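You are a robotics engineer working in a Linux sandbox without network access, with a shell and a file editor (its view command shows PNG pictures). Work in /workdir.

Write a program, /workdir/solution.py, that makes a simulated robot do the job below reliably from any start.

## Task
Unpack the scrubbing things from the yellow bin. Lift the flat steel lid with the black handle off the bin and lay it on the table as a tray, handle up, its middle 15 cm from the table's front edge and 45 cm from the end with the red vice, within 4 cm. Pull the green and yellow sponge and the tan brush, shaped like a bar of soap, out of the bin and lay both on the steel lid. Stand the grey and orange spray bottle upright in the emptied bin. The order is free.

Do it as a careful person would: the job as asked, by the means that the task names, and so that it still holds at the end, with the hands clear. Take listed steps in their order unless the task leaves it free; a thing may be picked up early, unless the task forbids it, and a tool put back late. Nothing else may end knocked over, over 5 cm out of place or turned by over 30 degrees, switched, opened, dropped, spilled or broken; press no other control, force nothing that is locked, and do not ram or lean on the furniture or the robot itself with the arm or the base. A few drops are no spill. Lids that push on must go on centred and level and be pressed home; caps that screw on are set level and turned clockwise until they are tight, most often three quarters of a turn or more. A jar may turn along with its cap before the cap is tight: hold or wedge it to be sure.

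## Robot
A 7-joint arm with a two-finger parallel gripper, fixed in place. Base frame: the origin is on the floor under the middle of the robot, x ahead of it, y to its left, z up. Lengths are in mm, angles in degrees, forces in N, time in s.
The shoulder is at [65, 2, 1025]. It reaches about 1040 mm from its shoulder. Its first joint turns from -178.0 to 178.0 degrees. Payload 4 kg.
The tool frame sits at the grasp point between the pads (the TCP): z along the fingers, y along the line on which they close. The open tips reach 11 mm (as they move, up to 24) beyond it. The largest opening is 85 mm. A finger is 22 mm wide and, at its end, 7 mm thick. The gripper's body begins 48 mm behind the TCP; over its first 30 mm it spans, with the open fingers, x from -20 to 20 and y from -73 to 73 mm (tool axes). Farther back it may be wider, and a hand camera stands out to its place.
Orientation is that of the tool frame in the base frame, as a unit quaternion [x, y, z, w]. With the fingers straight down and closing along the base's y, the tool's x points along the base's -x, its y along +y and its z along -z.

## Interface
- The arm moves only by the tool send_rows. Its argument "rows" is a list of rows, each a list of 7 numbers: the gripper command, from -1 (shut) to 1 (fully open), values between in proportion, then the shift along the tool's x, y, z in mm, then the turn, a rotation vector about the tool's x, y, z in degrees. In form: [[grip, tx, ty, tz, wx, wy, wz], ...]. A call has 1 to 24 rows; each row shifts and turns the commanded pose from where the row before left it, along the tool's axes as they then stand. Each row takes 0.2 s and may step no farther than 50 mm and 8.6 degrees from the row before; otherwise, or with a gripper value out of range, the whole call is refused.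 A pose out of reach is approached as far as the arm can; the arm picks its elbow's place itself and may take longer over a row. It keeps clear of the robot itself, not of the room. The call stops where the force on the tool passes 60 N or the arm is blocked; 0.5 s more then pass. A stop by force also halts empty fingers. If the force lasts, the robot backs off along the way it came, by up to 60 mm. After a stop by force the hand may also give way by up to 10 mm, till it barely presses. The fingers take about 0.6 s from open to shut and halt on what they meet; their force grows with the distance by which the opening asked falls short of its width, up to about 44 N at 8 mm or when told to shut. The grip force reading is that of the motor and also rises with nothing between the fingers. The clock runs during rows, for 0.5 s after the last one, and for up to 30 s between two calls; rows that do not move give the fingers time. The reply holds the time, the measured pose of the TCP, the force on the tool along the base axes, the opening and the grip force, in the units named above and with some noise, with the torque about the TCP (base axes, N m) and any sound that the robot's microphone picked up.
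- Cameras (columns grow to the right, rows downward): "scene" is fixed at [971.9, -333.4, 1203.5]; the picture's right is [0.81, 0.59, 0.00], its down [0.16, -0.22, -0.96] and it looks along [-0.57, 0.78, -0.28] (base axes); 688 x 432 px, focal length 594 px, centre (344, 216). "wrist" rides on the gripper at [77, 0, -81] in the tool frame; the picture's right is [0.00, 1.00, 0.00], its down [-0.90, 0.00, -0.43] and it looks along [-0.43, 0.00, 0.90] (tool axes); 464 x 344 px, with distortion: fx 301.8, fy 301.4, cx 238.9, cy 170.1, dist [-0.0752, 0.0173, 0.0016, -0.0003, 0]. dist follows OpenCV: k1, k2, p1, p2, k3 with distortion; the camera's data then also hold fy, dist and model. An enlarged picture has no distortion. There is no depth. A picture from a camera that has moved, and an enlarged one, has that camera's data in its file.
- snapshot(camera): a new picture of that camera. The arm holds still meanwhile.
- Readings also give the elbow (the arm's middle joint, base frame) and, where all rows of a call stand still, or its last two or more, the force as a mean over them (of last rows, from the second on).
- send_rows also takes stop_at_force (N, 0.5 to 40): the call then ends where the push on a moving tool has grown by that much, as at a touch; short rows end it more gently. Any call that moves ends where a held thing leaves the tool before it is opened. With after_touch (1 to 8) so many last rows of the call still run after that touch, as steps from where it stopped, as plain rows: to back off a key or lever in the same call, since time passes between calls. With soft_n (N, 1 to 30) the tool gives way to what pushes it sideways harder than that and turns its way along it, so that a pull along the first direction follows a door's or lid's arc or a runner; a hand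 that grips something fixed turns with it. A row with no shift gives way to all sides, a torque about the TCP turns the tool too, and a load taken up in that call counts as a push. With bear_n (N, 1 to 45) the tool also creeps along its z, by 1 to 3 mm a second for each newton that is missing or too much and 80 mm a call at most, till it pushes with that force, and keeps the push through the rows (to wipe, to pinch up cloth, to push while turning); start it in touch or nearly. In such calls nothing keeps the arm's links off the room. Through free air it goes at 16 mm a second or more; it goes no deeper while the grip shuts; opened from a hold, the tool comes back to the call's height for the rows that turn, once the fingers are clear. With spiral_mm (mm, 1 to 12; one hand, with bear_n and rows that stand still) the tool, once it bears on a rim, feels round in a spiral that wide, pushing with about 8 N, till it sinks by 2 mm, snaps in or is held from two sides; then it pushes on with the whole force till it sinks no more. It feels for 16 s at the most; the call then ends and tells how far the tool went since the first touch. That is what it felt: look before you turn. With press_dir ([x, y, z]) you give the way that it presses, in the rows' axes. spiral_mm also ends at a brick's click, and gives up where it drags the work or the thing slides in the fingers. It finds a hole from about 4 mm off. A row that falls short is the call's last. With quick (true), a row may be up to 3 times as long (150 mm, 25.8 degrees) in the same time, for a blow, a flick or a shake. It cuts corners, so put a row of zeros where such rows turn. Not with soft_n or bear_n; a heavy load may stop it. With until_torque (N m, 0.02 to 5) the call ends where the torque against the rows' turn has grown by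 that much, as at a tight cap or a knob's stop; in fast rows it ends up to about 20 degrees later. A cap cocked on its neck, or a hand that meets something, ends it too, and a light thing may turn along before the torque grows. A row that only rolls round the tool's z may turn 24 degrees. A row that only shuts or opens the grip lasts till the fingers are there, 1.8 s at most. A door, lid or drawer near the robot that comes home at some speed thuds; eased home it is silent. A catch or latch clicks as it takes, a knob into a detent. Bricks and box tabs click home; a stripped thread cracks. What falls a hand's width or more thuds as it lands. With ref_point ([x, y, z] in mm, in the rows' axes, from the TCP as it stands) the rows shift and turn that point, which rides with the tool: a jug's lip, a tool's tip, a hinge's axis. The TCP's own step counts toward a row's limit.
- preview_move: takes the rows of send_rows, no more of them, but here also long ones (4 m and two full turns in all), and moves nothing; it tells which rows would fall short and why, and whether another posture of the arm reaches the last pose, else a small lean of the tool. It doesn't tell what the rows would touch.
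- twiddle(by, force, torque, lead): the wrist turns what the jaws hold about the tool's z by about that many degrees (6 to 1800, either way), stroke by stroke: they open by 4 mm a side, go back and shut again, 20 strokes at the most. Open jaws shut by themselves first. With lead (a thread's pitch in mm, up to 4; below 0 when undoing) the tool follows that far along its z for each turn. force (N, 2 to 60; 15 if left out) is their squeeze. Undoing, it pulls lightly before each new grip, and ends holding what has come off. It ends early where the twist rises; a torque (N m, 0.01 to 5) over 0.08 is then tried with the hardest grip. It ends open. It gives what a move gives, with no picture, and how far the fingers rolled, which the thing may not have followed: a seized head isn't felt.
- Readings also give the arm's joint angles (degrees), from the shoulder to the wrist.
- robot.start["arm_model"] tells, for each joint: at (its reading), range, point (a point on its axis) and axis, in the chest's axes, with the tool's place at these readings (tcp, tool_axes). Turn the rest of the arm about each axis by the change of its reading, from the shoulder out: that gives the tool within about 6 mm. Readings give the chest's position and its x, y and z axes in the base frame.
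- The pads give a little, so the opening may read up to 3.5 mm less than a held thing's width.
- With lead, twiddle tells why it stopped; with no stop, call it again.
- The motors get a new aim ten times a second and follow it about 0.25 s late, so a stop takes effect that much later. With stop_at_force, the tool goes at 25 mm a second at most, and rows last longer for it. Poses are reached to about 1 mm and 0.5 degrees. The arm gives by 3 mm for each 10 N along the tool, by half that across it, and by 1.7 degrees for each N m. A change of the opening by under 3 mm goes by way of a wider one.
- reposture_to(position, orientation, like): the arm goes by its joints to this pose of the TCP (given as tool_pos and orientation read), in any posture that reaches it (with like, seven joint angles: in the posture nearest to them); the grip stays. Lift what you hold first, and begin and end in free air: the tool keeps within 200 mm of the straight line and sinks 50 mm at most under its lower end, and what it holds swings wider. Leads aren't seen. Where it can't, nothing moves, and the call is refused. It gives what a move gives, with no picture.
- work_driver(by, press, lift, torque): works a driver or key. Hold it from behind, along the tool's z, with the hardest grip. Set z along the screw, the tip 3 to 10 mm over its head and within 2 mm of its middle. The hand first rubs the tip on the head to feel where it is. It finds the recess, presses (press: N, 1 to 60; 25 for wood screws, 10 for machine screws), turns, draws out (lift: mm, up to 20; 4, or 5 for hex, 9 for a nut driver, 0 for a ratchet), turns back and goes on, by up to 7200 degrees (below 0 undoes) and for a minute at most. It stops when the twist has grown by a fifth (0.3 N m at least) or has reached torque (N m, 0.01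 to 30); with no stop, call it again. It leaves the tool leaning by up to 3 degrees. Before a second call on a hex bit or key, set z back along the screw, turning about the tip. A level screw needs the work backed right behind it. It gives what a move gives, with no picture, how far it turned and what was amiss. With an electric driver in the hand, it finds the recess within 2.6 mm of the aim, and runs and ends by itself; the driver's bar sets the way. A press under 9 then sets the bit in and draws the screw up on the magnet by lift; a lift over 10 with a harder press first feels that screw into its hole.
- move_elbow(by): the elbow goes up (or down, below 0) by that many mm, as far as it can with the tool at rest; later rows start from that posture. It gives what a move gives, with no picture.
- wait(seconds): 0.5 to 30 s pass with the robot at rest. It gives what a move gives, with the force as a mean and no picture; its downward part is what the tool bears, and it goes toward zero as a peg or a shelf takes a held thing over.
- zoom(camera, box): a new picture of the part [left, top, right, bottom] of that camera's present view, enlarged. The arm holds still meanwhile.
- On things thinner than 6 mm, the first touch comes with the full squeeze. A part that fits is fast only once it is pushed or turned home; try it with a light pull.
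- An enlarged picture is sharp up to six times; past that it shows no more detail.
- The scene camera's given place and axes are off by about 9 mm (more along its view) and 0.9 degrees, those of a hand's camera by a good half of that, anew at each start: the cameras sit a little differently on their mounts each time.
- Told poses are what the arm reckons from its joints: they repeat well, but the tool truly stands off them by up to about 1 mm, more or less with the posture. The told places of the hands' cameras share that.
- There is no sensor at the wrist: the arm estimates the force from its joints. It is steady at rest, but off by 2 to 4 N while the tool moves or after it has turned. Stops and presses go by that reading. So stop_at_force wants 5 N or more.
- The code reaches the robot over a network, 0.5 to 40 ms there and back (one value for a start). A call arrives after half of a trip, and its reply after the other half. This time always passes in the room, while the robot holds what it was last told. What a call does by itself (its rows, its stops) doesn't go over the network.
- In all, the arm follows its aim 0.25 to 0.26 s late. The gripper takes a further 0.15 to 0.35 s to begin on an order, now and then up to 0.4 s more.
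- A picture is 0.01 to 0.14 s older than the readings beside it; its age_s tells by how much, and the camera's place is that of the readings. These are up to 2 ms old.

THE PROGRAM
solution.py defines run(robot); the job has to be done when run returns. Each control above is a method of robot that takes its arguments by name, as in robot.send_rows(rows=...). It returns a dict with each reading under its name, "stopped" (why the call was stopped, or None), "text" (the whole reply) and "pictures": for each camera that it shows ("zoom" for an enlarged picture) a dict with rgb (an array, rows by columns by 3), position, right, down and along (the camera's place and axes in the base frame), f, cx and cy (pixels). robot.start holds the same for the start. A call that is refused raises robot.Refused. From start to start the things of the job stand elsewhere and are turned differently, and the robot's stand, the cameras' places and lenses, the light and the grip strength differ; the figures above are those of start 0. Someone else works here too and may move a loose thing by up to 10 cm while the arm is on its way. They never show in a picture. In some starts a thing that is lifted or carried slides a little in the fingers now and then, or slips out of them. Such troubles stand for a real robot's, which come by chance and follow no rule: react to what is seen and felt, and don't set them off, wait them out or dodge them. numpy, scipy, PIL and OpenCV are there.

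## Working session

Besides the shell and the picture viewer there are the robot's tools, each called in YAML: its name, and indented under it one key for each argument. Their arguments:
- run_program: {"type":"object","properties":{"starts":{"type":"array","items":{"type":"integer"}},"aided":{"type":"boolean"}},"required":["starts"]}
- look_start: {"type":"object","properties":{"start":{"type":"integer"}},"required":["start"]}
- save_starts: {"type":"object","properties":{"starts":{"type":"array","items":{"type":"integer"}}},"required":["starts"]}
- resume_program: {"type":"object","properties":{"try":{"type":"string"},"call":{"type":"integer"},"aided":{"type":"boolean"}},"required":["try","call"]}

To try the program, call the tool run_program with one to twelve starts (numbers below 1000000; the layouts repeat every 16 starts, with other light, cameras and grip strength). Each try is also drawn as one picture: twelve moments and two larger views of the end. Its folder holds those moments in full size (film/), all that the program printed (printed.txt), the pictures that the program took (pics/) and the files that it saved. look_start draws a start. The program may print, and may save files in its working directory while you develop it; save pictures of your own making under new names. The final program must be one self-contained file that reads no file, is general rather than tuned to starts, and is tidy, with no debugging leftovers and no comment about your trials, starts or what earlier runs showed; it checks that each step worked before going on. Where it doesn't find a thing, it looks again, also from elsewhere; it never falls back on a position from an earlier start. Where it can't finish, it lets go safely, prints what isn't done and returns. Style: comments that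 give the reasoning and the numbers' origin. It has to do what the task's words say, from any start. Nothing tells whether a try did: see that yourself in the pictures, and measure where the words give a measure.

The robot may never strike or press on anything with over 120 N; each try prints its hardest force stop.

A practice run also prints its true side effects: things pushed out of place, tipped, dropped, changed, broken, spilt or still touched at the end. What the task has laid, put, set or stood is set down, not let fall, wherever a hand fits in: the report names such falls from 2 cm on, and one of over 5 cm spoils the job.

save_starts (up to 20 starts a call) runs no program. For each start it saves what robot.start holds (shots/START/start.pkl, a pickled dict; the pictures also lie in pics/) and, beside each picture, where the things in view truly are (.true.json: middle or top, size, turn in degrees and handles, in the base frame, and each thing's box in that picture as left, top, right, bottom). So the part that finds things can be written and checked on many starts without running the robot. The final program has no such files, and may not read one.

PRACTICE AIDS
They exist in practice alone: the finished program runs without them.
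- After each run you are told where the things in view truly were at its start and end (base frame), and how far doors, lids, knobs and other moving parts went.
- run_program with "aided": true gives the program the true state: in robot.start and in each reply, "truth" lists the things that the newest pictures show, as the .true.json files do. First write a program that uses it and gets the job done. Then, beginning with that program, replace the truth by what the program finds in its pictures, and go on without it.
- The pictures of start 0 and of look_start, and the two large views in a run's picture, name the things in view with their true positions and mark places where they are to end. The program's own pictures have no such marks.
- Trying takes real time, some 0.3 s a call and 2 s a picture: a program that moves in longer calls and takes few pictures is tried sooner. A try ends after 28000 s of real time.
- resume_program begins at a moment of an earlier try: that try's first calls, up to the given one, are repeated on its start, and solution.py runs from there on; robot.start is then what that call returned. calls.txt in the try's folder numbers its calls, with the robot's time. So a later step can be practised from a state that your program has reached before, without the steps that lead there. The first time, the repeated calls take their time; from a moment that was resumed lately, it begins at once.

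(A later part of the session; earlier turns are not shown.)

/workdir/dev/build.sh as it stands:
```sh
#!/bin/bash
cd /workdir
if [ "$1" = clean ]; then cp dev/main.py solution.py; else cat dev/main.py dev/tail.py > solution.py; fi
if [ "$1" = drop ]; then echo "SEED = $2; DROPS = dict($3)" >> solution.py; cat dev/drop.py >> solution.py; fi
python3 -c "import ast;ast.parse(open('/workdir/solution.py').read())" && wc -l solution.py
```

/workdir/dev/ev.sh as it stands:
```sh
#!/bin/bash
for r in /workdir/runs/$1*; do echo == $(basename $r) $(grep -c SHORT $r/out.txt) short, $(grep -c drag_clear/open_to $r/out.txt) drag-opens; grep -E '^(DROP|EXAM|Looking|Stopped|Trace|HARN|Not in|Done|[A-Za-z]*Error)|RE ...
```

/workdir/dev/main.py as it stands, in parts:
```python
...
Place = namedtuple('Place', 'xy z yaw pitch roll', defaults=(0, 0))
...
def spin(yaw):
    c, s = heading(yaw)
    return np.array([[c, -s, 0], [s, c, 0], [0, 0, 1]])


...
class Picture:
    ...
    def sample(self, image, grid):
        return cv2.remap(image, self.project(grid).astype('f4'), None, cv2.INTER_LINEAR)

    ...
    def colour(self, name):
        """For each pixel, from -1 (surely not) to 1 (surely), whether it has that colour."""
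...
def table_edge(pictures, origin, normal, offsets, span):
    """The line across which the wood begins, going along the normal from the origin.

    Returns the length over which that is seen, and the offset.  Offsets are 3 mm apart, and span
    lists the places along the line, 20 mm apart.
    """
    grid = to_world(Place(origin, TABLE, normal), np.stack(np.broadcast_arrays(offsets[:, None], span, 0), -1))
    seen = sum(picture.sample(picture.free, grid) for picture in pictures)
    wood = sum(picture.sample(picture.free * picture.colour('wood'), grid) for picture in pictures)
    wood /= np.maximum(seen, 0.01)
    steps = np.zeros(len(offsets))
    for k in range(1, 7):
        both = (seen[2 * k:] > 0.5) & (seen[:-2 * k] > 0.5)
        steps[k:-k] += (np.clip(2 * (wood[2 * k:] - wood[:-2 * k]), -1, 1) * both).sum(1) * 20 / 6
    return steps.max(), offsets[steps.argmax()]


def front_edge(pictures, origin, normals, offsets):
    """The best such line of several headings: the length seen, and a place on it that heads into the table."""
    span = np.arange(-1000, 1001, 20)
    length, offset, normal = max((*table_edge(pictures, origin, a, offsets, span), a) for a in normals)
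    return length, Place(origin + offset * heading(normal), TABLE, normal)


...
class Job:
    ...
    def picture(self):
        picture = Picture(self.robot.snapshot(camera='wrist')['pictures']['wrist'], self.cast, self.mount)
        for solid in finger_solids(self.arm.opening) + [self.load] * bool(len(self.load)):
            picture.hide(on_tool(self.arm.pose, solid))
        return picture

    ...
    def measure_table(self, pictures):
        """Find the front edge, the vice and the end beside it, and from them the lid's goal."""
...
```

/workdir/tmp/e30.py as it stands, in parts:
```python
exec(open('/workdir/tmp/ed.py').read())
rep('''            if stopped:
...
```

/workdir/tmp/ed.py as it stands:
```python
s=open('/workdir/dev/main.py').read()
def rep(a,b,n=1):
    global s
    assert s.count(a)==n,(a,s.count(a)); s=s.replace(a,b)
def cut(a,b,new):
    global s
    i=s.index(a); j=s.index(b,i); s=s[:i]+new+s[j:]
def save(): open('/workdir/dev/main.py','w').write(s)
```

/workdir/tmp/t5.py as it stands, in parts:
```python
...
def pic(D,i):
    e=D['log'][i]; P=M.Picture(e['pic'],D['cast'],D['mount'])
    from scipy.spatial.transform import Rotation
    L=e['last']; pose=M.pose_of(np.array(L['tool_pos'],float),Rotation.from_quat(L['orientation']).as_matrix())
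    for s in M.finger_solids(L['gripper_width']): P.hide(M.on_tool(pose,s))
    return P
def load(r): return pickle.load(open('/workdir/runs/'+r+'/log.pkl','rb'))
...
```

View /workdir/tmp/a.png

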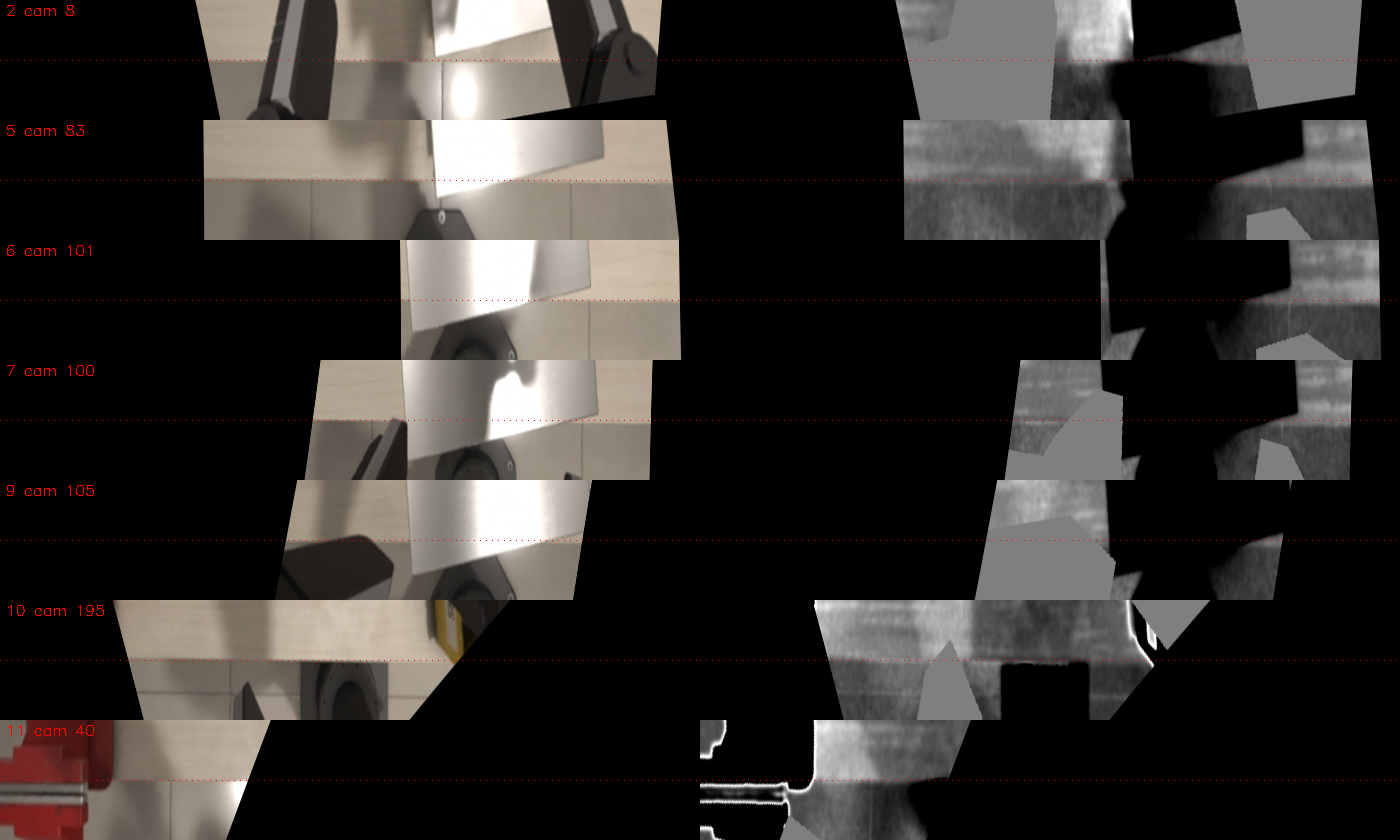

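```bash
cd /workdir && cat > tmp/t34.py <<'EOF'
import sys,glob
sys.path.insert(0,'/workdir/tmp')
from pl import *
GO={0:(226,693),1:(155,622),7:(155,622),9:(155,622),2:(191,658),6:(191,658),3:(226,622),8:(226,622),4:(261,658),5:(261,658),10:(155,693),13:(155,693),15:(155,693),11:(120,658),14:(120,658),12:(191,587)}
import os
if not os.path.exists('/workdir/tmp/edge_cases.pkl'):
    C=[];seen=set()
    for r in sorted(glob.glob('/workdir/runs/01[4-9]_*')+glob.glob('/workdir/runs/02*'),reverse=True):
        r=r.split('/')[-1]; k=int(r.split('start')[1])
        if k in seen: continue
        D=load(r); idx=[i for i,e in enumerate(D['log']) if i<16 and any(w in e['who'] for w in('sweep','find_lid','measure'))]
        if len(idx)<9: continue
        seen.add(k); T=D['log'][idx[-1]]['truth']
        C.append((k,T['bath lid']['centre'][:2],idx,dict(log={i:D['log'][i] for i in idx},cast=D['cast'],mount=D['mount'])))
    pickle.dump(C,open('/workdir/tmp/edge_cases.pkl','wb'))
out=[]
for k,lid,idx,D in pickle.load(open('/workdir/tmp/edge_cases.pkl','rb')):
    j=M.Job(R); j.at['bin']=M.Place(np.array(lid,float),760,0); j.look=lambda *a:[]; j.sweep=lambda *a:[]
    try: j.measure_table([pic(D,i) for i in idx]); e=(j.goal.xy-GO[k%16])@M.spin(45)[:2,:2]; out.append('%d:(%.0f %.0f)'%(k,*e))
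    except M.Setback: out.append('%d:FAIL'%k)
print(' '.join(out))
EOF
python3 tmp/t34.py; cp dev/main.py dev/main_023.py; cat > tmp/e31.py <<'EOF'
exec(open('/workdir/tmp/ed.py').read())
cut("    seen = sum(picture.sample(picture.free, grid) for picture in pictures)","def front_edge(",'''    seen = sum(picture.sample(picture.free, grid) for picture in pictures)
    wood, light = (sum(picture.sample(picture.free * image(picture), grid) for picture in pictures) / (seen + 1e-3)
                   for image in (lambda picture: picture.colour('wood'), lambda picture: picture.rgb[..., 0]))
    steps = np.zeros(len(offsets))
    # The tint is noisy, so it is compared over up to 18 mm each way; the step in brightness sharpens the line.
    for k, tone in [(k, 2 * wood) for k in range(1, 7)] + [(1, 10 * np.log(light + 0.05))] * 2:
        both = (seen[2 * k:] > 0.5) & (seen[:-2 * k] > 0.5)
        steps[k:-k] += (np.clip(tone[2 * k:] - tone[:-2 * k], -1, 1) * both).sum(1) * 20 / 8
    return steps.max(), offsets[steps.argmax()]


''')
save()
EOF
python3 tmp/e31.py; python3 tmp/t34.py
```

```text
206:(-5 -1) 205:(1 7) 204:(-3 -1) 203:(2 2) 201:(1 2) 200:(-3 2) 10:(-1 2) 8:(-4 0) 5:(-2 4) 3:(-0 0) 1:(-1 -4) 7:(-2 -3) 4:(3 7) 110:(0 8) 107:(-4 3) 104:(-1 -1) 6:(0 -10) 11:(0 1) 105:(3 -2) 103:(-1 5) 102:(-5 -0) 101:(-3 4) 100:(2 4) 2:(-0 -1) 13:(3 -4) 12:(-5 8) 0:(-2 -2) 26:(-3 4) 18:(1 -3) 15:(3 1) 14:(-3 -3)
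206:(-0 -3) 205:(-0 4) 204:(-3 -2) 203:(0 -3) 201:(-0 -3) 200:(-3 -1) 10:(-1 -1) 8:(-1 -6) 5:(-2 4) 3:(-0 -3) 1:(2 -3) 7:(1 -4) 4:(3 7) 110:(0 -3) 107:(0 -1) 104:(-1 -4) 6:(2 -4) 11:(-1 -4) 105:(1 -1) 103:(-1 2) 102:(1 -1) 101:(-3 -2) 100:(3 -1) 2:(-0 -4) 13:(3 -4) 12:(-3 -0) 0:(-2 -5) 26:(-1 0) 18:(1 -3) 15:(3 -3) 14:(2 1)
```

```bash
cd /workdir && dev/build.sh
```

```text
1525 solution.py
```

run_program:
  starts: [202,215,220,223,225,221,210,211,212,214]
  aided: true

```text
start 202: the program ran to its end; ended at 374 s after 157 calls; force stops 0; side effects: none; picture: runs/025_start202/film.png
truly, at the start (base frame, mm): bath lid middle [369.0, 404.0, 901.0], turned -19.0 degrees; sponge middle [426.0, 384.0, 780.0]; parts brush middle [331.0, 417.0, 781.0], turned -19.0 degrees; degreaser spray middle [627.0, 230.0, 872.0], turned -141.0 degrees; parts bin middle [383.0, 399.0, 822.0], turned 71.0 degrees
truly, at the end (base frame, mm): bath lid middle [156.0, 688.0, 776.0], turned -45.0 degrees; sponge middle [202.0, 608.0, 782.0]; parts brush middle [193.0, 724.0, 783.0], turned -45.0 degrees; degreaser spray middle [386.0, 410.0, 876.0], turned -110.0 degrees; motor bin top [383.0, 399.0, 764.0], turned 71.0 degrees; degreaser spray trigger middle [397.0, 439.0, 944.0], turned to -0.0 degrees (shut 0.0, open 20.0); parts bin middle [383.0, 399.0, 822.0], turned 71.0 degrees
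truly, parts that move: degreaser spray trigger turns from 0 (shut) to 20 (open) degrees: -0 at the start, -0 to -0 on the way, -0 at the end; hollow-ended pulley turns from 0 (shut) to 360 (open) degrees: 0 at the start, 0 to 0 on the way, 0 at the end; pinion turns from 0 (shut) to 360 (open) degrees: -0 at the start, -0 to -0 on the way, -0 at the end; motor bell turns from 0 (shut) to 360 (open) degrees: 0.1 at the start, 0.1 to 0.1 on the way, 0.1 at the end; brass gear turns from 0 (shut) to 360 (open) degrees: 0 at the start, 0 to 0 on the way, 0 at the end; large flanged pulley turns from 0 (shut) to 360 (open) degrees: 0 at the start, 0 to 0 on the way, 0 at the end; vice jaw slides from 0 (shut) to 80 (open) mm: 0 at the start, 0 to 0 on the way, 0 at the end; pinion turns from 0 (shut) to 360 (open) degrees: -0 at the start, -0 to -0 on the way, -0 at the end
Done: the lid is on the table with the brush and the sponge on it, and the bottle stands in the bin.
GOAL [151.8 691.1] true [155. 693.]

start 215: the program ran to its end; ended at 386 s after 159 calls; force stops 0; side effects: none; picture: runs/025_start215/film.png
truly, at the start (base frame, mm): bath lid middle [365.0, 314.0, 901.0], turned 32.0 degrees; sponge middle [416.0, 346.0, 780.0]; parts brush middle [331.0, 293.0, 781.0], turned 32.0 degrees; degreaser spray middle [628.0, 100.0, 872.0], turned 108.0 degrees
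truly, at the end (base frame, mm): bath lid middle [160.0, 625.0, 776.0], turned 134.0 degrees; sponge middle [206.0, 546.0, 782.0]; parts brush middle [199.0, 663.0, 783.0], turned -46.0 degrees; degreaser spray middle [384.0, 317.0, 876.0], turned 121.0 degrees; motor bin top [378.0, 322.0, 764.0], turned 122.0 degrees; degreaser spray trigger middle [400.0, 290.0, 944.0], turned to -0.0 degrees (shut 0.0, open 20.0); parts bin middle [378.0, 322.0, 822.0], turned 122.0 degrees
truly, parts that move: degreaser spray trigger turns from 0 (shut) to 20 (open) degrees: -0 at the start, -0 to -0 on the way, -0 at the end; hollow-ended pulley turns from 0 (shut) to 360 (open) degrees: 0 at the start, 0 to 0 on the way, 0 at the end; pinion turns from 0 (shut) to 360 (open) degrees: -0 at the start, -0 to -0 on the way, -0 at the end; motor bell turns from 0 (shut) to 360 (open) degrees: 0.1 at the start, 0.1 to 0.1 on the way, 0.1 at the end; large flanged pulley turns from 0 (shut) to 360 (open) degrees: 0 at the start, 0 to 0 on the way, 0 at the end; vice jaw slides from 0 (shut) to 80 (open) mm: 0 at the start, 0 to 0 on the way, 0 at the end; vice screw bar turns from 0 (shut) to 200 (open) degrees: 0 at the start, 0 to 0 on the way, 0 at the end; parts scale tare button slides from 0 (shut) to 2 (open) mm: -0 at the start, -0 to -0 on the way, -0 at the end
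Done: the lid is on the table with the brush and the sponge on it, and the bottle stands in the bin.
GOAL [160.7 624.7] true [155. 622.]

start 220: the program ran to its end; ended at 362 s after 152 calls; force stops 0; side effects: none; picture: runs/025_start220/film.png
truly, at the start (base frame, mm): bath lid middle [387.0, 334.0, 901.0], turned 142.0 degrees; sponge middle [340.0, 371.0, 780.0]; parts brush middle [419.0, 309.0, 781.0], turned 142.0 degrees; degreaser spray middle [580.0, 63.0, 872.0], turned 147.0 degrees
truly, at the end (base frame, mm): bath lid middle [191.0, 591.0, 776.0], turned 134.0 degrees; table front strip top [481.0, 269.0, 760.0], turned -45.0 degrees; sponge middle [112.0, 639.0, 782.0]; parts brush middle [228.0, 628.0, 783.0], turned 134.0 degrees; degreaser spray middle [383.0, 342.0, 876.0], turned 141.0 degrees; degreaser spray trigger middle [407.0, 322.0, 944.0], turned to -0.0 degrees (shut 0.0, open 20.0); parts bin middle [375.0, 343.0, 822.0], turned -128.0 degrees
truly, parts that move: degreaser spray trigger turns from 0 (shut) to 20 (open) degrees: -0 at the start, -0 to -0 on the way, -0 at the end; hollow-ended pulley turns from 0 (shut) to 360 (open) degrees: 0 at the start, 0 to 0 on the way, 0 at the end; pinion turns from 0 (shut) to 360 (open) degrees: -0 at the start, -0 to -0 on the way, -0 at the end; brass gear turns from 0 (shut) to 360 (open) degrees: 0 at the start, 0 to 0 on the way, 0 at the end; motor bell turns from 0 (shut) to 360 (open) degrees: 0.1 at the start, 0.1 to 0.1 on the way, 0.1 at the end; large flanged pulley turns from 0 (shut) to 360 (open) degrees: 0 at the start, 0 to 0 on the way, 0 at the end; vice jaw slides from 0 (shut) to 80 (open) mm: 0 at the start, 0 to 0 on the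 way, 0 at the end; parts scale tare button slides from 0 (shut) to 2 (open) mm: -0 at the start, -0 to -0 on the way, -0 at the end
Done: the lid is on the table with the brush and the sponge on it, and the bottle stands in the bin.
GOAL [190.6 590.3] true [191. 587.]

start 223: the program ran to its end; ended at 380 s after 156 calls; force stops 0; side effects: none; picture: runs/025_start223/film.png
truly, at the start (base frame, mm): bath lid middle [395.0, 503.0, 901.0], turned -36.0 degrees; table front strip top [445.0, 375.0, 760.0], turned -45.0 degrees; sponge middle [444.0, 467.0, 780.0]; parts brush middle [362.0, 526.0, 781.0], turned -36.0 degrees; degreaser spray middle [493.0, 218.0, 872.0], turned 61.0 degrees; degreaser spray trigger middle [478.0, 191.0, 940.0], turned to -0.0 degrees (shut 0.0, open 20.0); parts bin middle [407.0, 494.0, 822.0], turned 54.0 degrees
truly, at the end (base frame, mm): bath lid middle [161.0, 687.0, 776.0], turned -44.0 degrees; table front strip top [445.0, 375.0, 760.0], turned -45.0 degrees; sponge middle [208.0, 609.0, 782.0]; parts brush middle [209.0, 714.0, 783.0], turned -44.0 degrees; degreaser spray middle [413.0, 499.0, 876.0], turned -155.0 degrees; degreaser spray trigger middle [441.0, 512.0, 944.0], turned to -0.0 degrees (shut 0.0, open 20.0); parts bin middle [407.0, 494.0, 822.0], turned 54.0 degrees; brushed motor middle [498.0, 596.0, 779.0], turned 136.0 degrees; brushless motor middle [475.0, 663.0, 775.0], turned -138.0 degrees
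truly, parts that move: degreaser spray trigger turns from 0 (shut) to 20 (open) degrees: -0 at the start, -0 to -0 on the way, -0 at the end; hollow-ended pulley turns from 0 (shut) to 360 (open) degrees: 0 at the start, 0 to 0 on the way, 0 at the end; pinion turns from 0 (shut) to 360 (open) degrees: -0 at the start, -0 to -0 on the way, -0 at the end; brass gear turns from 0 (shut) to 360 (open) degrees: 0 at the start, 0 to 0 on the way, 0 at the end; motor bell turns from 0 (shut) to 360 (open) degrees: 0.1 at the start, 0.1 to 0.1 on the way, 0.1 at the end; large flanged pulley turns from 0 (shut) to 360 (open) degrees: 0 at the start, 0 to 0 on the way, 0 at the end; vice jaw slides from 0 (shut) to 80 (open) mm: 0 at the start, 0 to 0 on the way, 0 at the end; pinion turns from 0 (shut) to 360 (open) degrees: -0 at the start, -0 to -0 on the way, -0 at the end
Done: the lid is on the table with the brush and the sponge on it, and the bottle stands in the bin.
GOAL [153.1 694.3] true [155. 693.]

start 225: the program ran to its end; ended at 353 s after 154 calls; force stops 0; side effects: none; picture: runs/025_start225/film.png
truly, at the start (base frame, mm): bath lid middle [318.0, 466.0, 901.0], turned -137.0 degrees; table front strip top [445.0, 304.0, 760.0], turned -45.0 degrees; sponge middle [274.0, 426.0, 780.0]; degreaser spray middle [562.0, 306.0, 872.0], turned 11.0 degrees; parts bin middle [307.0, 456.0, 822.0], turned -47.0 degrees; rubber stamp middle [275.0, 743.0, 794.0], turned -45.0 degrees
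truly, at the end (base frame, mm): bath lid middle [155.0, 626.0, 776.0], turned -45.0 degrees; table front strip top [445.0, 304.0, 760.0], turned -45.0 degrees; sponge middle [86.0, 642.0, 782.0]; parts brush middle [193.0, 664.0, 783.0], turned -46.0 degrees; degreaser spray middle [303.0, 448.0, 876.0], turned 43.0 degrees; degreaser spray trigger middle [280.0, 427.0, 944.0], turned to -0.0 degrees (shut 0.0, open 20.0); parts bin middle [307.0, 456.0, 822.0], turned -47.0 degrees
truly, parts that move: degreaser spray trigger turns from 0 (shut) to 20 (open) degrees: -0 at the start, -0 to -0 on the way, -0 at the end; motor bell turns from 0 (shut) to 360 (open) degrees: 0.1 at the start, 0.1 to 0.1 on the way, 0.1 at the end; hollow-ended pulley turns from 0 (shut) to 360 (open) degrees: 0 at the start, 0 to 0 on the way, 0 at the end; large flanged pulley turns from 0 (shut) to 360 (open) degrees: 0 at the start, 0 to 0 on the way, 0 at the end; brass gear turns from 0 (shut) to 360 (open) degrees: 0 at the start, 0 to 0 on the way, 0 at the end; pinion turns from 0 (shut) to 360 (open) degrees: -0 at the start, -0 to -0 on the way, -0 at the end; vice jaw slides from 0 (shut) to 80 (open) mm: 0 at the start, 0 to 0 on the way, 0 at the end; stepped pulley turns from 0 (shut) to 360 (open) degrees: -0 at the start, -0 to -0 on the way, -0 at the end
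Done: the lid is on the table with the brush and the sponge on it, and the bottle stands in the bin.
GOAL [157.1 623.6] true [155. 622.]

start 221: the program ran to its end; ended at 370 s after 154 calls; force stops 0; side effects: none; picture: runs/025_start221/film.png
truly, at the start (base frame, mm): bath lid middle [425.0, 480.0, 901.0], turned -48.0 degrees; table front strip top [445.0, 375.0, 760.0], turned -45.0 degrees; sponge middle [465.0, 436.0, 780.0]; parts brush middle [398.0, 510.0, 781.0], turned -48.0 degrees; degreaser spray middle [674.0, 182.0, 872.0], turned -164.0 degrees; parts bin middle [435.0, 469.0, 822.0], turned 42.0 degrees
truly, at the end (base frame, mm): bath lid middle [156.0, 689.0, 776.0], turned -45.0 degrees; table front strip top [445.0, 375.0, 760.0], turned -45.0 degrees; sponge middle [201.0, 607.0, 782.0]; parts brush middle [202.0, 713.0, 783.0], turned -45.0 degrees; degreaser spray middle [441.0, 476.0, 876.0], turned -137.0 degrees; degreaser spray trigger middle [464.0, 497.0, 944.0], turned to -0.0 degrees (shut 0.0, open 20.0); parts bin middle [435.0, 469.0, 822.0], turned 42.0 degrees; brushed motor middle [498.0, 596.0, 779.0], turned 136.0 degrees; brushless motor middle [475.0, 663.0, 775.0], turned -138.0 degrees
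truly, parts that move: degreaser spray trigger turns from 0 (shut) to 20 (open) degrees: -0 at the start, -0 to -0 on the way, -0 at the end; hollow-ended pulley turns from 0 (shut) to 360 (open) degrees: 0 at the start, 0 to 0 on the way, 0 at the end; pinion turns from 0 (shut) to 360 (open) degrees: -0 at the start, -0 to -0 on the way, -0 at the end; pinion turns from 0 (shut) to 360 (open) degrees: -0 at the start, -0 to -0 on the way, -0 at the end; brass gear turns from 0 (shut) to 360 (open) degrees: 0 at the start, 0 to 0 on the way, 0 at the end; pinion turns from 0 (shut) to 360 (open) degrees: -0 at the start, -0 to -0 on the way, -0 at the end; motor bell turns from 0 (shut) to 360 (open) degrees: 0.1 at the start, 0.1 to 0.1 on the way, 0.1 at the end; large flanged pulley turns from 0 (shut) to 360 (open) degrees: 0 at the start, 0 to 0 on the way, 0 at the end
Done: the lid is on the table with the brush and the sponge on it, and the bottle stands in the bin.
GOAL [156.  688.4] true [155. 693.]

start 210: the program ran to its end; ended at 449 s after 188 calls; force stops 0; side effects: none; picture: runs/025_start210/film.png
truly, at the start (base frame, mm): bath lid middle [459.0, 362.0, 901.0], turned -139.0 degrees; sponge middle [414.0, 322.0, 780.0]; degreaser spray middle [596.0, 273.0, 872.0], turned -175.0 degrees; degreaser spray trigger middle [627.0, 276.0, 940.0], turned to -0.0 degrees (shut 0.0, open 20.0)
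truly, at the end (base frame, mm): bath lid middle [193.0, 656.0, 776.0], turned -45.0 degrees; sponge middle [207.0, 584.0, 782.0]; parts brush middle [228.0, 694.0, 783.0], turned -45.0 degrees; degreaser spray middle [451.0, 355.0, 876.0], turned -139.0 degrees; degreaser spray trigger middle [474.0, 375.0, 944.0], turned to -0.0 degrees (shut 0.0, open 20.0); parts bin middle [447.0, 352.0, 822.0], turned -49.0 degrees
truly, parts that move: degreaser spray trigger turns from 0 (shut) to 20 (open) degrees: -0 at the start, -0 to -0 on the way, -0 at the end; hollow-ended pulley turns from 0 (shut) to 360 (open) degrees: 0 at the start, 0 to 0 on the way, 0 at the end; pinion turns from 0 (shut) to 360 (open) degrees: -0 at the start, -0 to -0 on the way, -0 at the end; pinion turns from 0 (shut) to 360 (open) degrees: -0 at the start, -0 to -0 on the way, -0 at the end; pinion turns from 0 (shut) to 360 (open) degrees: -0 at the start, -0 to -0 on the way, -0 at the end; pinion turns from 0 (shut) to 360 (open) degrees: -0 at the start, -0 to -0 on the way, -0 at the end; pinion turns from 0 (shut) to 360 (open) degrees: -0 at the start, -0 to -0 on the way, -0 at the end; brass gear turns from 0 (shut) to 360 (open) degrees: 0 at the start, 0 to 0 on the way, 0 at the end
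Looking again: the brush is no longer where it was seen.
Done: the lid is on the table with the brush and the sponge on it, and the bottle stands in the bin.
GOAL [192.6 654.6] true [191. 658.]

start 211: the program ran to its end; ended at 376 s after 156 calls; force stops 0; side effects: none; picture: runs/025_start211/film.png
truly, at the start (base frame, mm): bath lid middle [535.0, 384.0, 901.0], turned 137.0 degrees; table front strip top [516.0, 304.0, 760.0], turned -45.0 degrees; sponge middle [491.0, 424.0, 780.0]; parts brush middle [564.0, 356.0, 781.0], turned 137.0 degrees; degreaser spray middle [751.0, 57.0, 872.0], turned -135.0 degrees; parts bin middle [524.0, 394.0, 822.0], turned -133.0 degrees; degreaser spray trigger middle [773.0, 79.0, 940.0], turned to -0.0 degrees (shut 0.0, open 20.0); five-way motor plug middle [656.0, 421.0, 764.0], turned 32.0 degrees; hollow-ended pulley middle [664.0, 450.0, 790.0], turned to 0.0 degrees (shut 0.0, open 360.0)
truly, at the end (base frame, mm): bath lid middle [228.0, 617.0, 776.0], turned 136.0 degrees; table front strip top [516.0, 304.0, 760.0], turned -45.0 degrees; sponge middle [275.0, 538.0, 782.0]; parts brush middle [263.0, 655.0, 783.0], turned -44.0 degrees; degreaser spray middle [531.0, 402.0, 876.0], turned -133.0 degrees; motor bin top [524.0, 394.0, 764.0], turned -133.0 degrees; degreaser spray trigger middle [551.0, 425.0, 944.0], turned to -0.0 degrees (shut 0.0, open 20.0); parts bin middle [524.0, 394.0, 822.0], turned -133.0 degrees; brushed motor middle [569.0, 525.0, 779.0], turned 136.0 degrees; phase wire middle [521.0, 564.0, 767.0]; phase wire middle [518.0, 567.0, 766.0]; phase wire middle [514.0, 571.0, 765.0]; brushless motor middle [546.0, 592.0, 775.0], turned -138.0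 degrees; motor bell middle [535.0, 605.0, 774.0], turned to 0.1 degrees (shut 0.0, open 360.0); hollow-ended pulley middle [664.0, 450.0, 790.0], turned to 0.0 degrees (shut 0.0, open 360.0); six-pin plug middle [571.0, 586.0, 764.0], turned 16.0 degrees
truly, parts that move: degreaser spray trigger turns from 0 (shut) to 20 (open) degrees: -0 at the start, -0 to -0 on the way, -0 at the end; hollow-ended pulley turns from 0 (shut) to 360 (open) degrees: 0 at the start, 0 to 0 on the way, 0 at the end; pinion turns from 0 (shut) to 360 (open) degrees: -0 at the start, -0 to -0 on the way, -0 at the end; pinion turns from 0 (shut) to 360 (open) degrees: -0 at the start, -0 to -0 on the way, -0 at the end; pinion turns from 0 (shut) to 360 (open) degrees: -0 at the start, -0 to -0 on the way, -0 at the end; brass gear turns from 0 (shut) to 360 (open) degrees: 0 at the start, 0 to 0 on the way, 0 at the end; pinion turns from 0 (shut) to 360 (open) degrees: -0 at the start, -0 to -0 on the way, -0 at the end; motor bell turns from 0 (shut) to 360 (open) degrees: 0.1 at the start, 0.1 to 0.1 on the way, 0.1 at the end
Done: the lid is on the table with the brush and the sponge on it, and the bottle stands in the bin.
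GOAL [226.3 617.3] true [226. 622.]

start 212: the program ran to its end; ended at 366 s after 155 calls; force stops 0; side effects: none; picture: runs/025_start212/film.png
truly, at the start (base frame, mm): bath lid middle [512.0, 428.0, 901.0], turned -124.0 degrees; table front strip top [551.0, 340.0, 760.0], turned -45.0 degrees; sponge middle [479.0, 378.0, 780.0]; degreaser spray middle [711.0, 265.0, 872.0], turned -146.0 degrees
truly, at the end (base frame, mm): bath lid middle [262.0, 653.0, 776.0], turned -45.0 degrees; table front strip top [551.0, 340.0, 760.0], turned -45.0 degrees; sponge middle [308.0, 571.0, 782.0]; parts brush middle [297.0, 689.0, 783.0], turned -45.0 degrees; degreaser spray middle [508.0, 420.0, 876.0], turned -125.0 degrees; degreaser spray trigger middle [525.0, 445.0, 944.0], turned to -0.0 degrees (shut 0.0, open 20.0); parts bin middle [504.0, 415.0, 822.0], turned -34.0 degrees; phase wire middle [556.0, 600.0, 767.0]; phase wire middle [553.0, 603.0, 766.0]; phase wire middle [549.0, 606.0, 765.0]; brushed motor middle [604.0, 561.0, 779.0], turned 136.0 degrees
truly, parts that move: degreaser spray trigger turns from 0 (shut) to 20 (open) degrees: -0 at the start, -0 to -0 on the way, -0 at the end; hollow-ended pulley turns from 0 (shut) to 360 (open) degrees: 0 at the start, 0 to 0 on the way, 0 at the end; pinion turns from 0 (shut) to 360 (open) degrees: -0 at the start, -0 to -0 on the way, -0 at the end; motor bell turns from 0 (shut) to 360 (open) degrees: 0.1 at the start, 0.1 to 0.1 on the way, 0.1 at the end; brass gear turns from 0 (shut) to 360 (open) degrees: 0 at the start, 0 to 0 on the way, 0 at the end; large flanged pulley turns from 0 (shut) to 360 (open) degrees: 0 at the start, 0 to 0 on the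 way, 0 at the end; vice jaw slides from 0 (shut) to 80 (open) mm: 0 at the start, 0 to 0 on the way, 0 at the end; pinion turns from 0 (shut) to 360 (open) degrees: -0 at the start, -0 to -0 on the way, -0 at the end
Done: the lid is on the table with the brush and the sponge on it, and the bottle stands in the bin.
GOAL [262.9 652.7] true [261. 658.]

start 214: the program ran to its end; ended at 380 s after 154 calls; force stops 0; side effects: none; picture: runs/025_start214/film.png
truly, at the start (base frame, mm): bath lid middle [334.0, 475.0, 901.0], turned -126.0 degrees; table front strip top [481.0, 340.0, 760.0], turned -45.0 degrees; degreaser spray middle [805.0, 131.0, 872.0], turned -162.0 degrees
truly, at the end (base frame, mm): bath lid middle [187.0, 668.0, 776.0], turned -46.0 degrees; table front strip top [481.0, 340.0, 760.0], turned -45.0 degrees; sponge middle [108.0, 717.0, 782.0]; parts brush middle [224.0, 704.0, 783.0], turned -46.0 degrees; degreaser spray middle [331.0, 468.0, 876.0], turned -126.0 degrees; degreaser spray trigger middle [349.0, 493.0, 944.0], turned to -0.0 degrees (shut 0.0, open 20.0); parts bin middle [325.0, 463.0, 822.0], turned -36.0 degrees
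truly, parts that move: motor bell turns from 0 (shut) to 360 (open) degrees: 0.1 at the start, 0.1 to 0.1 on the way, 0.1 at the end; hollow-ended pulley turns from 0 (shut) to 360 (open) degrees: 0 at the start, 0 to 0 on the way, 0 at the end; brass gear turns from 0 (shut) to 360 (open) degrees: 0 at the start, 0 to 0 on the way, 0 at the end; large flanged pulley turns from 0 (shut) to 360 (open) degrees: 0 at the start, 0 to 0 on the way, 0 at the end; vice jaw slides from 0 (shut) to 80 (open) mm: 0 at the start, 0 to 0 on the way, 0 at the end; degreaser spray trigger turns from 0 (shut) to 20 (open) degrees: -0 at the start, -0 to -0 on the way, -0 at the end; tester speed dial turns from 0 (shut) to 120 (open) degrees: 0 at the start, 0 to 0 on the way, 0 at the end; tester direction knob turns from 0 (shut) to 60 (open) degrees: 0 at the start, 0 to 0 on the way, 0 at the end
Done: the lid is on the table with the brush and the sponge on it, and the bottle stands in the bin.
GOAL [197.1 658.6] true [191. 658.]
```

```bash
cd /workdir; cp dev/main.py dev/main_025.py; dev/ev.sh 025 | grep -v REFUSED | grep -v '^Done'; grep -h -E 'truth parts brush|still' runs/025_start210/out.txt | cut -c1-130 | head -12; grep -h SHORT runs/025*/out.txt | cut -c1-200 | head; awk 'length>120' dev/main.py | wc -l
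```

```text
== 025_start202 0 short, 0 drag-opens
== 025_start210 0 short, 1 drag-opens
  > the brush is no longer where it was seen.
== 025_start211 0 short, 0 drag-opens
== 025_start212 0 short, 0 drag-opens
== 025_start214 2 short, 0 drag-opens
== 025_start215 0 short, 0 drag-opens
== 025_start220 0 short, 0 drag-opens
== 025_start221 0 short, 0 drag-opens
== 025_start223 0 short, 0 drag-opens
== 025_start225 2 short, 0 drag-opens
  #37 pic 15 take/still_there
    still 0.61 [0. 2. 0.] -1.4
  #39 pic 16 take/still_there
    still 0.60 [-0.  1.  0.] 0.0
  #61 pic 21 take/still_there
    still 0.71 [5. 1. 0.] 0.0
      truth parts brush [489.0, 388.0, 781.0] -> [514.0, 371.0, 781.0] -136.0 0 rel [ 32. -13. -64.]
  #64 pic 22 take/still_there
    still 0.09 [ 5.  -3.6  0. ] 4.9
      truth parts brush [514.0, 371.0, 781.0] -> [481.0, 380.0, 781.0] -136.0 0 rel [  8.   5. -41.]
  #97 pic 31 take/still_there
    still 0.72 [2. 2. 0.] 0.0
  SHORT [ 296.5  483.5 1234.2] [63.9 18.   0. ] [ 222.3  448.2 1239.2] [72.1 28.4  0.2] [175. -13.  89.  76.  18.  76. -11.]  out of reach, approached as far as the arm can: row 7 (row 7: joint 1 at i
  SHORT [ 296.5  483.5 1234.2] [63.9 18.   0. ] [ 222.9  447.9 1239.2] [71.9 28.4  0.1] [174. -11.  91.  76.  15.  75.  -9.]  out of reach, approached as far as the arm can: row 1 (row 1: joint 1 at i
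  SHORT [ 253.7  401.5 1234.2] [64.2 18.   0. ] [ 244.6  398.5 1235. ] [65.4 20.2  0.5] [175. -11.  96.  73.  14.  86. -10.]  out of reach, approached as far as the arm can: row 8 (row 8: joint 1 at i
  SHORT [ 253.7  401.5 1234.2] [64.2 18.   0. ] [ 244.7  398.5 1235. ] [65.4 20.2  0.4] [175. -11.  96.  73.  14.  86. -10.]  out of reach, approached as far as the arm can: row 1 (row 1: joint 1 at i
11
```

```bash
cd /workdir; ls; ls dev runs | head -80; wc -l dev/main.py solution.py; cat dev/build.sh; awk 'length>120 {print FILENAME": "FNR}' dev/main.py
```

```text
dev
pics
runs
shots
solution.py
start0
tmp
dev:
a1.py
base.py
build.sh
drop.py
drop_old.py
e1.py
e2.py
e3.py
ev.sh
main.py
main_013.py
main_014.py
main_019.py
main_020.py
main_023.py
main_025.py
mont.py
p1.py
sh.py
sum.py
t1.py
tail.py
v1.py

runs:
002_start1
003_start0
004_start0
005_start7
006_start0
007_start0
008_start1
008_start2
008_start3
008_start4
008_start5
008_start6
009_start1
010_start1
011_start0
011_start8
012_start0
012_start1
012_start4
012_start8
013_start1
013_start10
013_start2
013_start3
013_start5
013_start6
013_start7
013_start9
014_start11
014_start12
014_start13
014_start14
014_start15
014_start18
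014_start2
014_start26
015_start0
015_start4
016_start0
016_start4
017_start10
017_start12
017_start13
017_start2
018_start100
018_start101
018_start102
018_start103
018_start104
018_start105
018_start107
018_start110
019_start1
019_start11
  1451 dev/main.py
  1525 solution.py
  2976 total
#!/bin/bash
cd /workdir
if [ "$1" = clean ]; then cp dev/main.py solution.py; else cat dev/main.py dev/tail.py > solution.py; fi
if [ "$1" = drop ]; then echo "SEED = $2; DROPS = dict($3)" >> solution.py; cat dev/drop.py >> solution.py; fi
python3 -c "import ast;ast.parse(open('/workdir/solution.py').read())" && wc -l solution.py
dev/main.py: 378
dev/main.py: 948
dev/main.py: 1013
dev/main.py: 1150
dev/main.py: 1156
dev/main.py: 1160
dev/main.py: 1170
dev/main.py: 1181
dev/main.py: 1189
dev/main.py: 1195
dev/main.py: 1294
```

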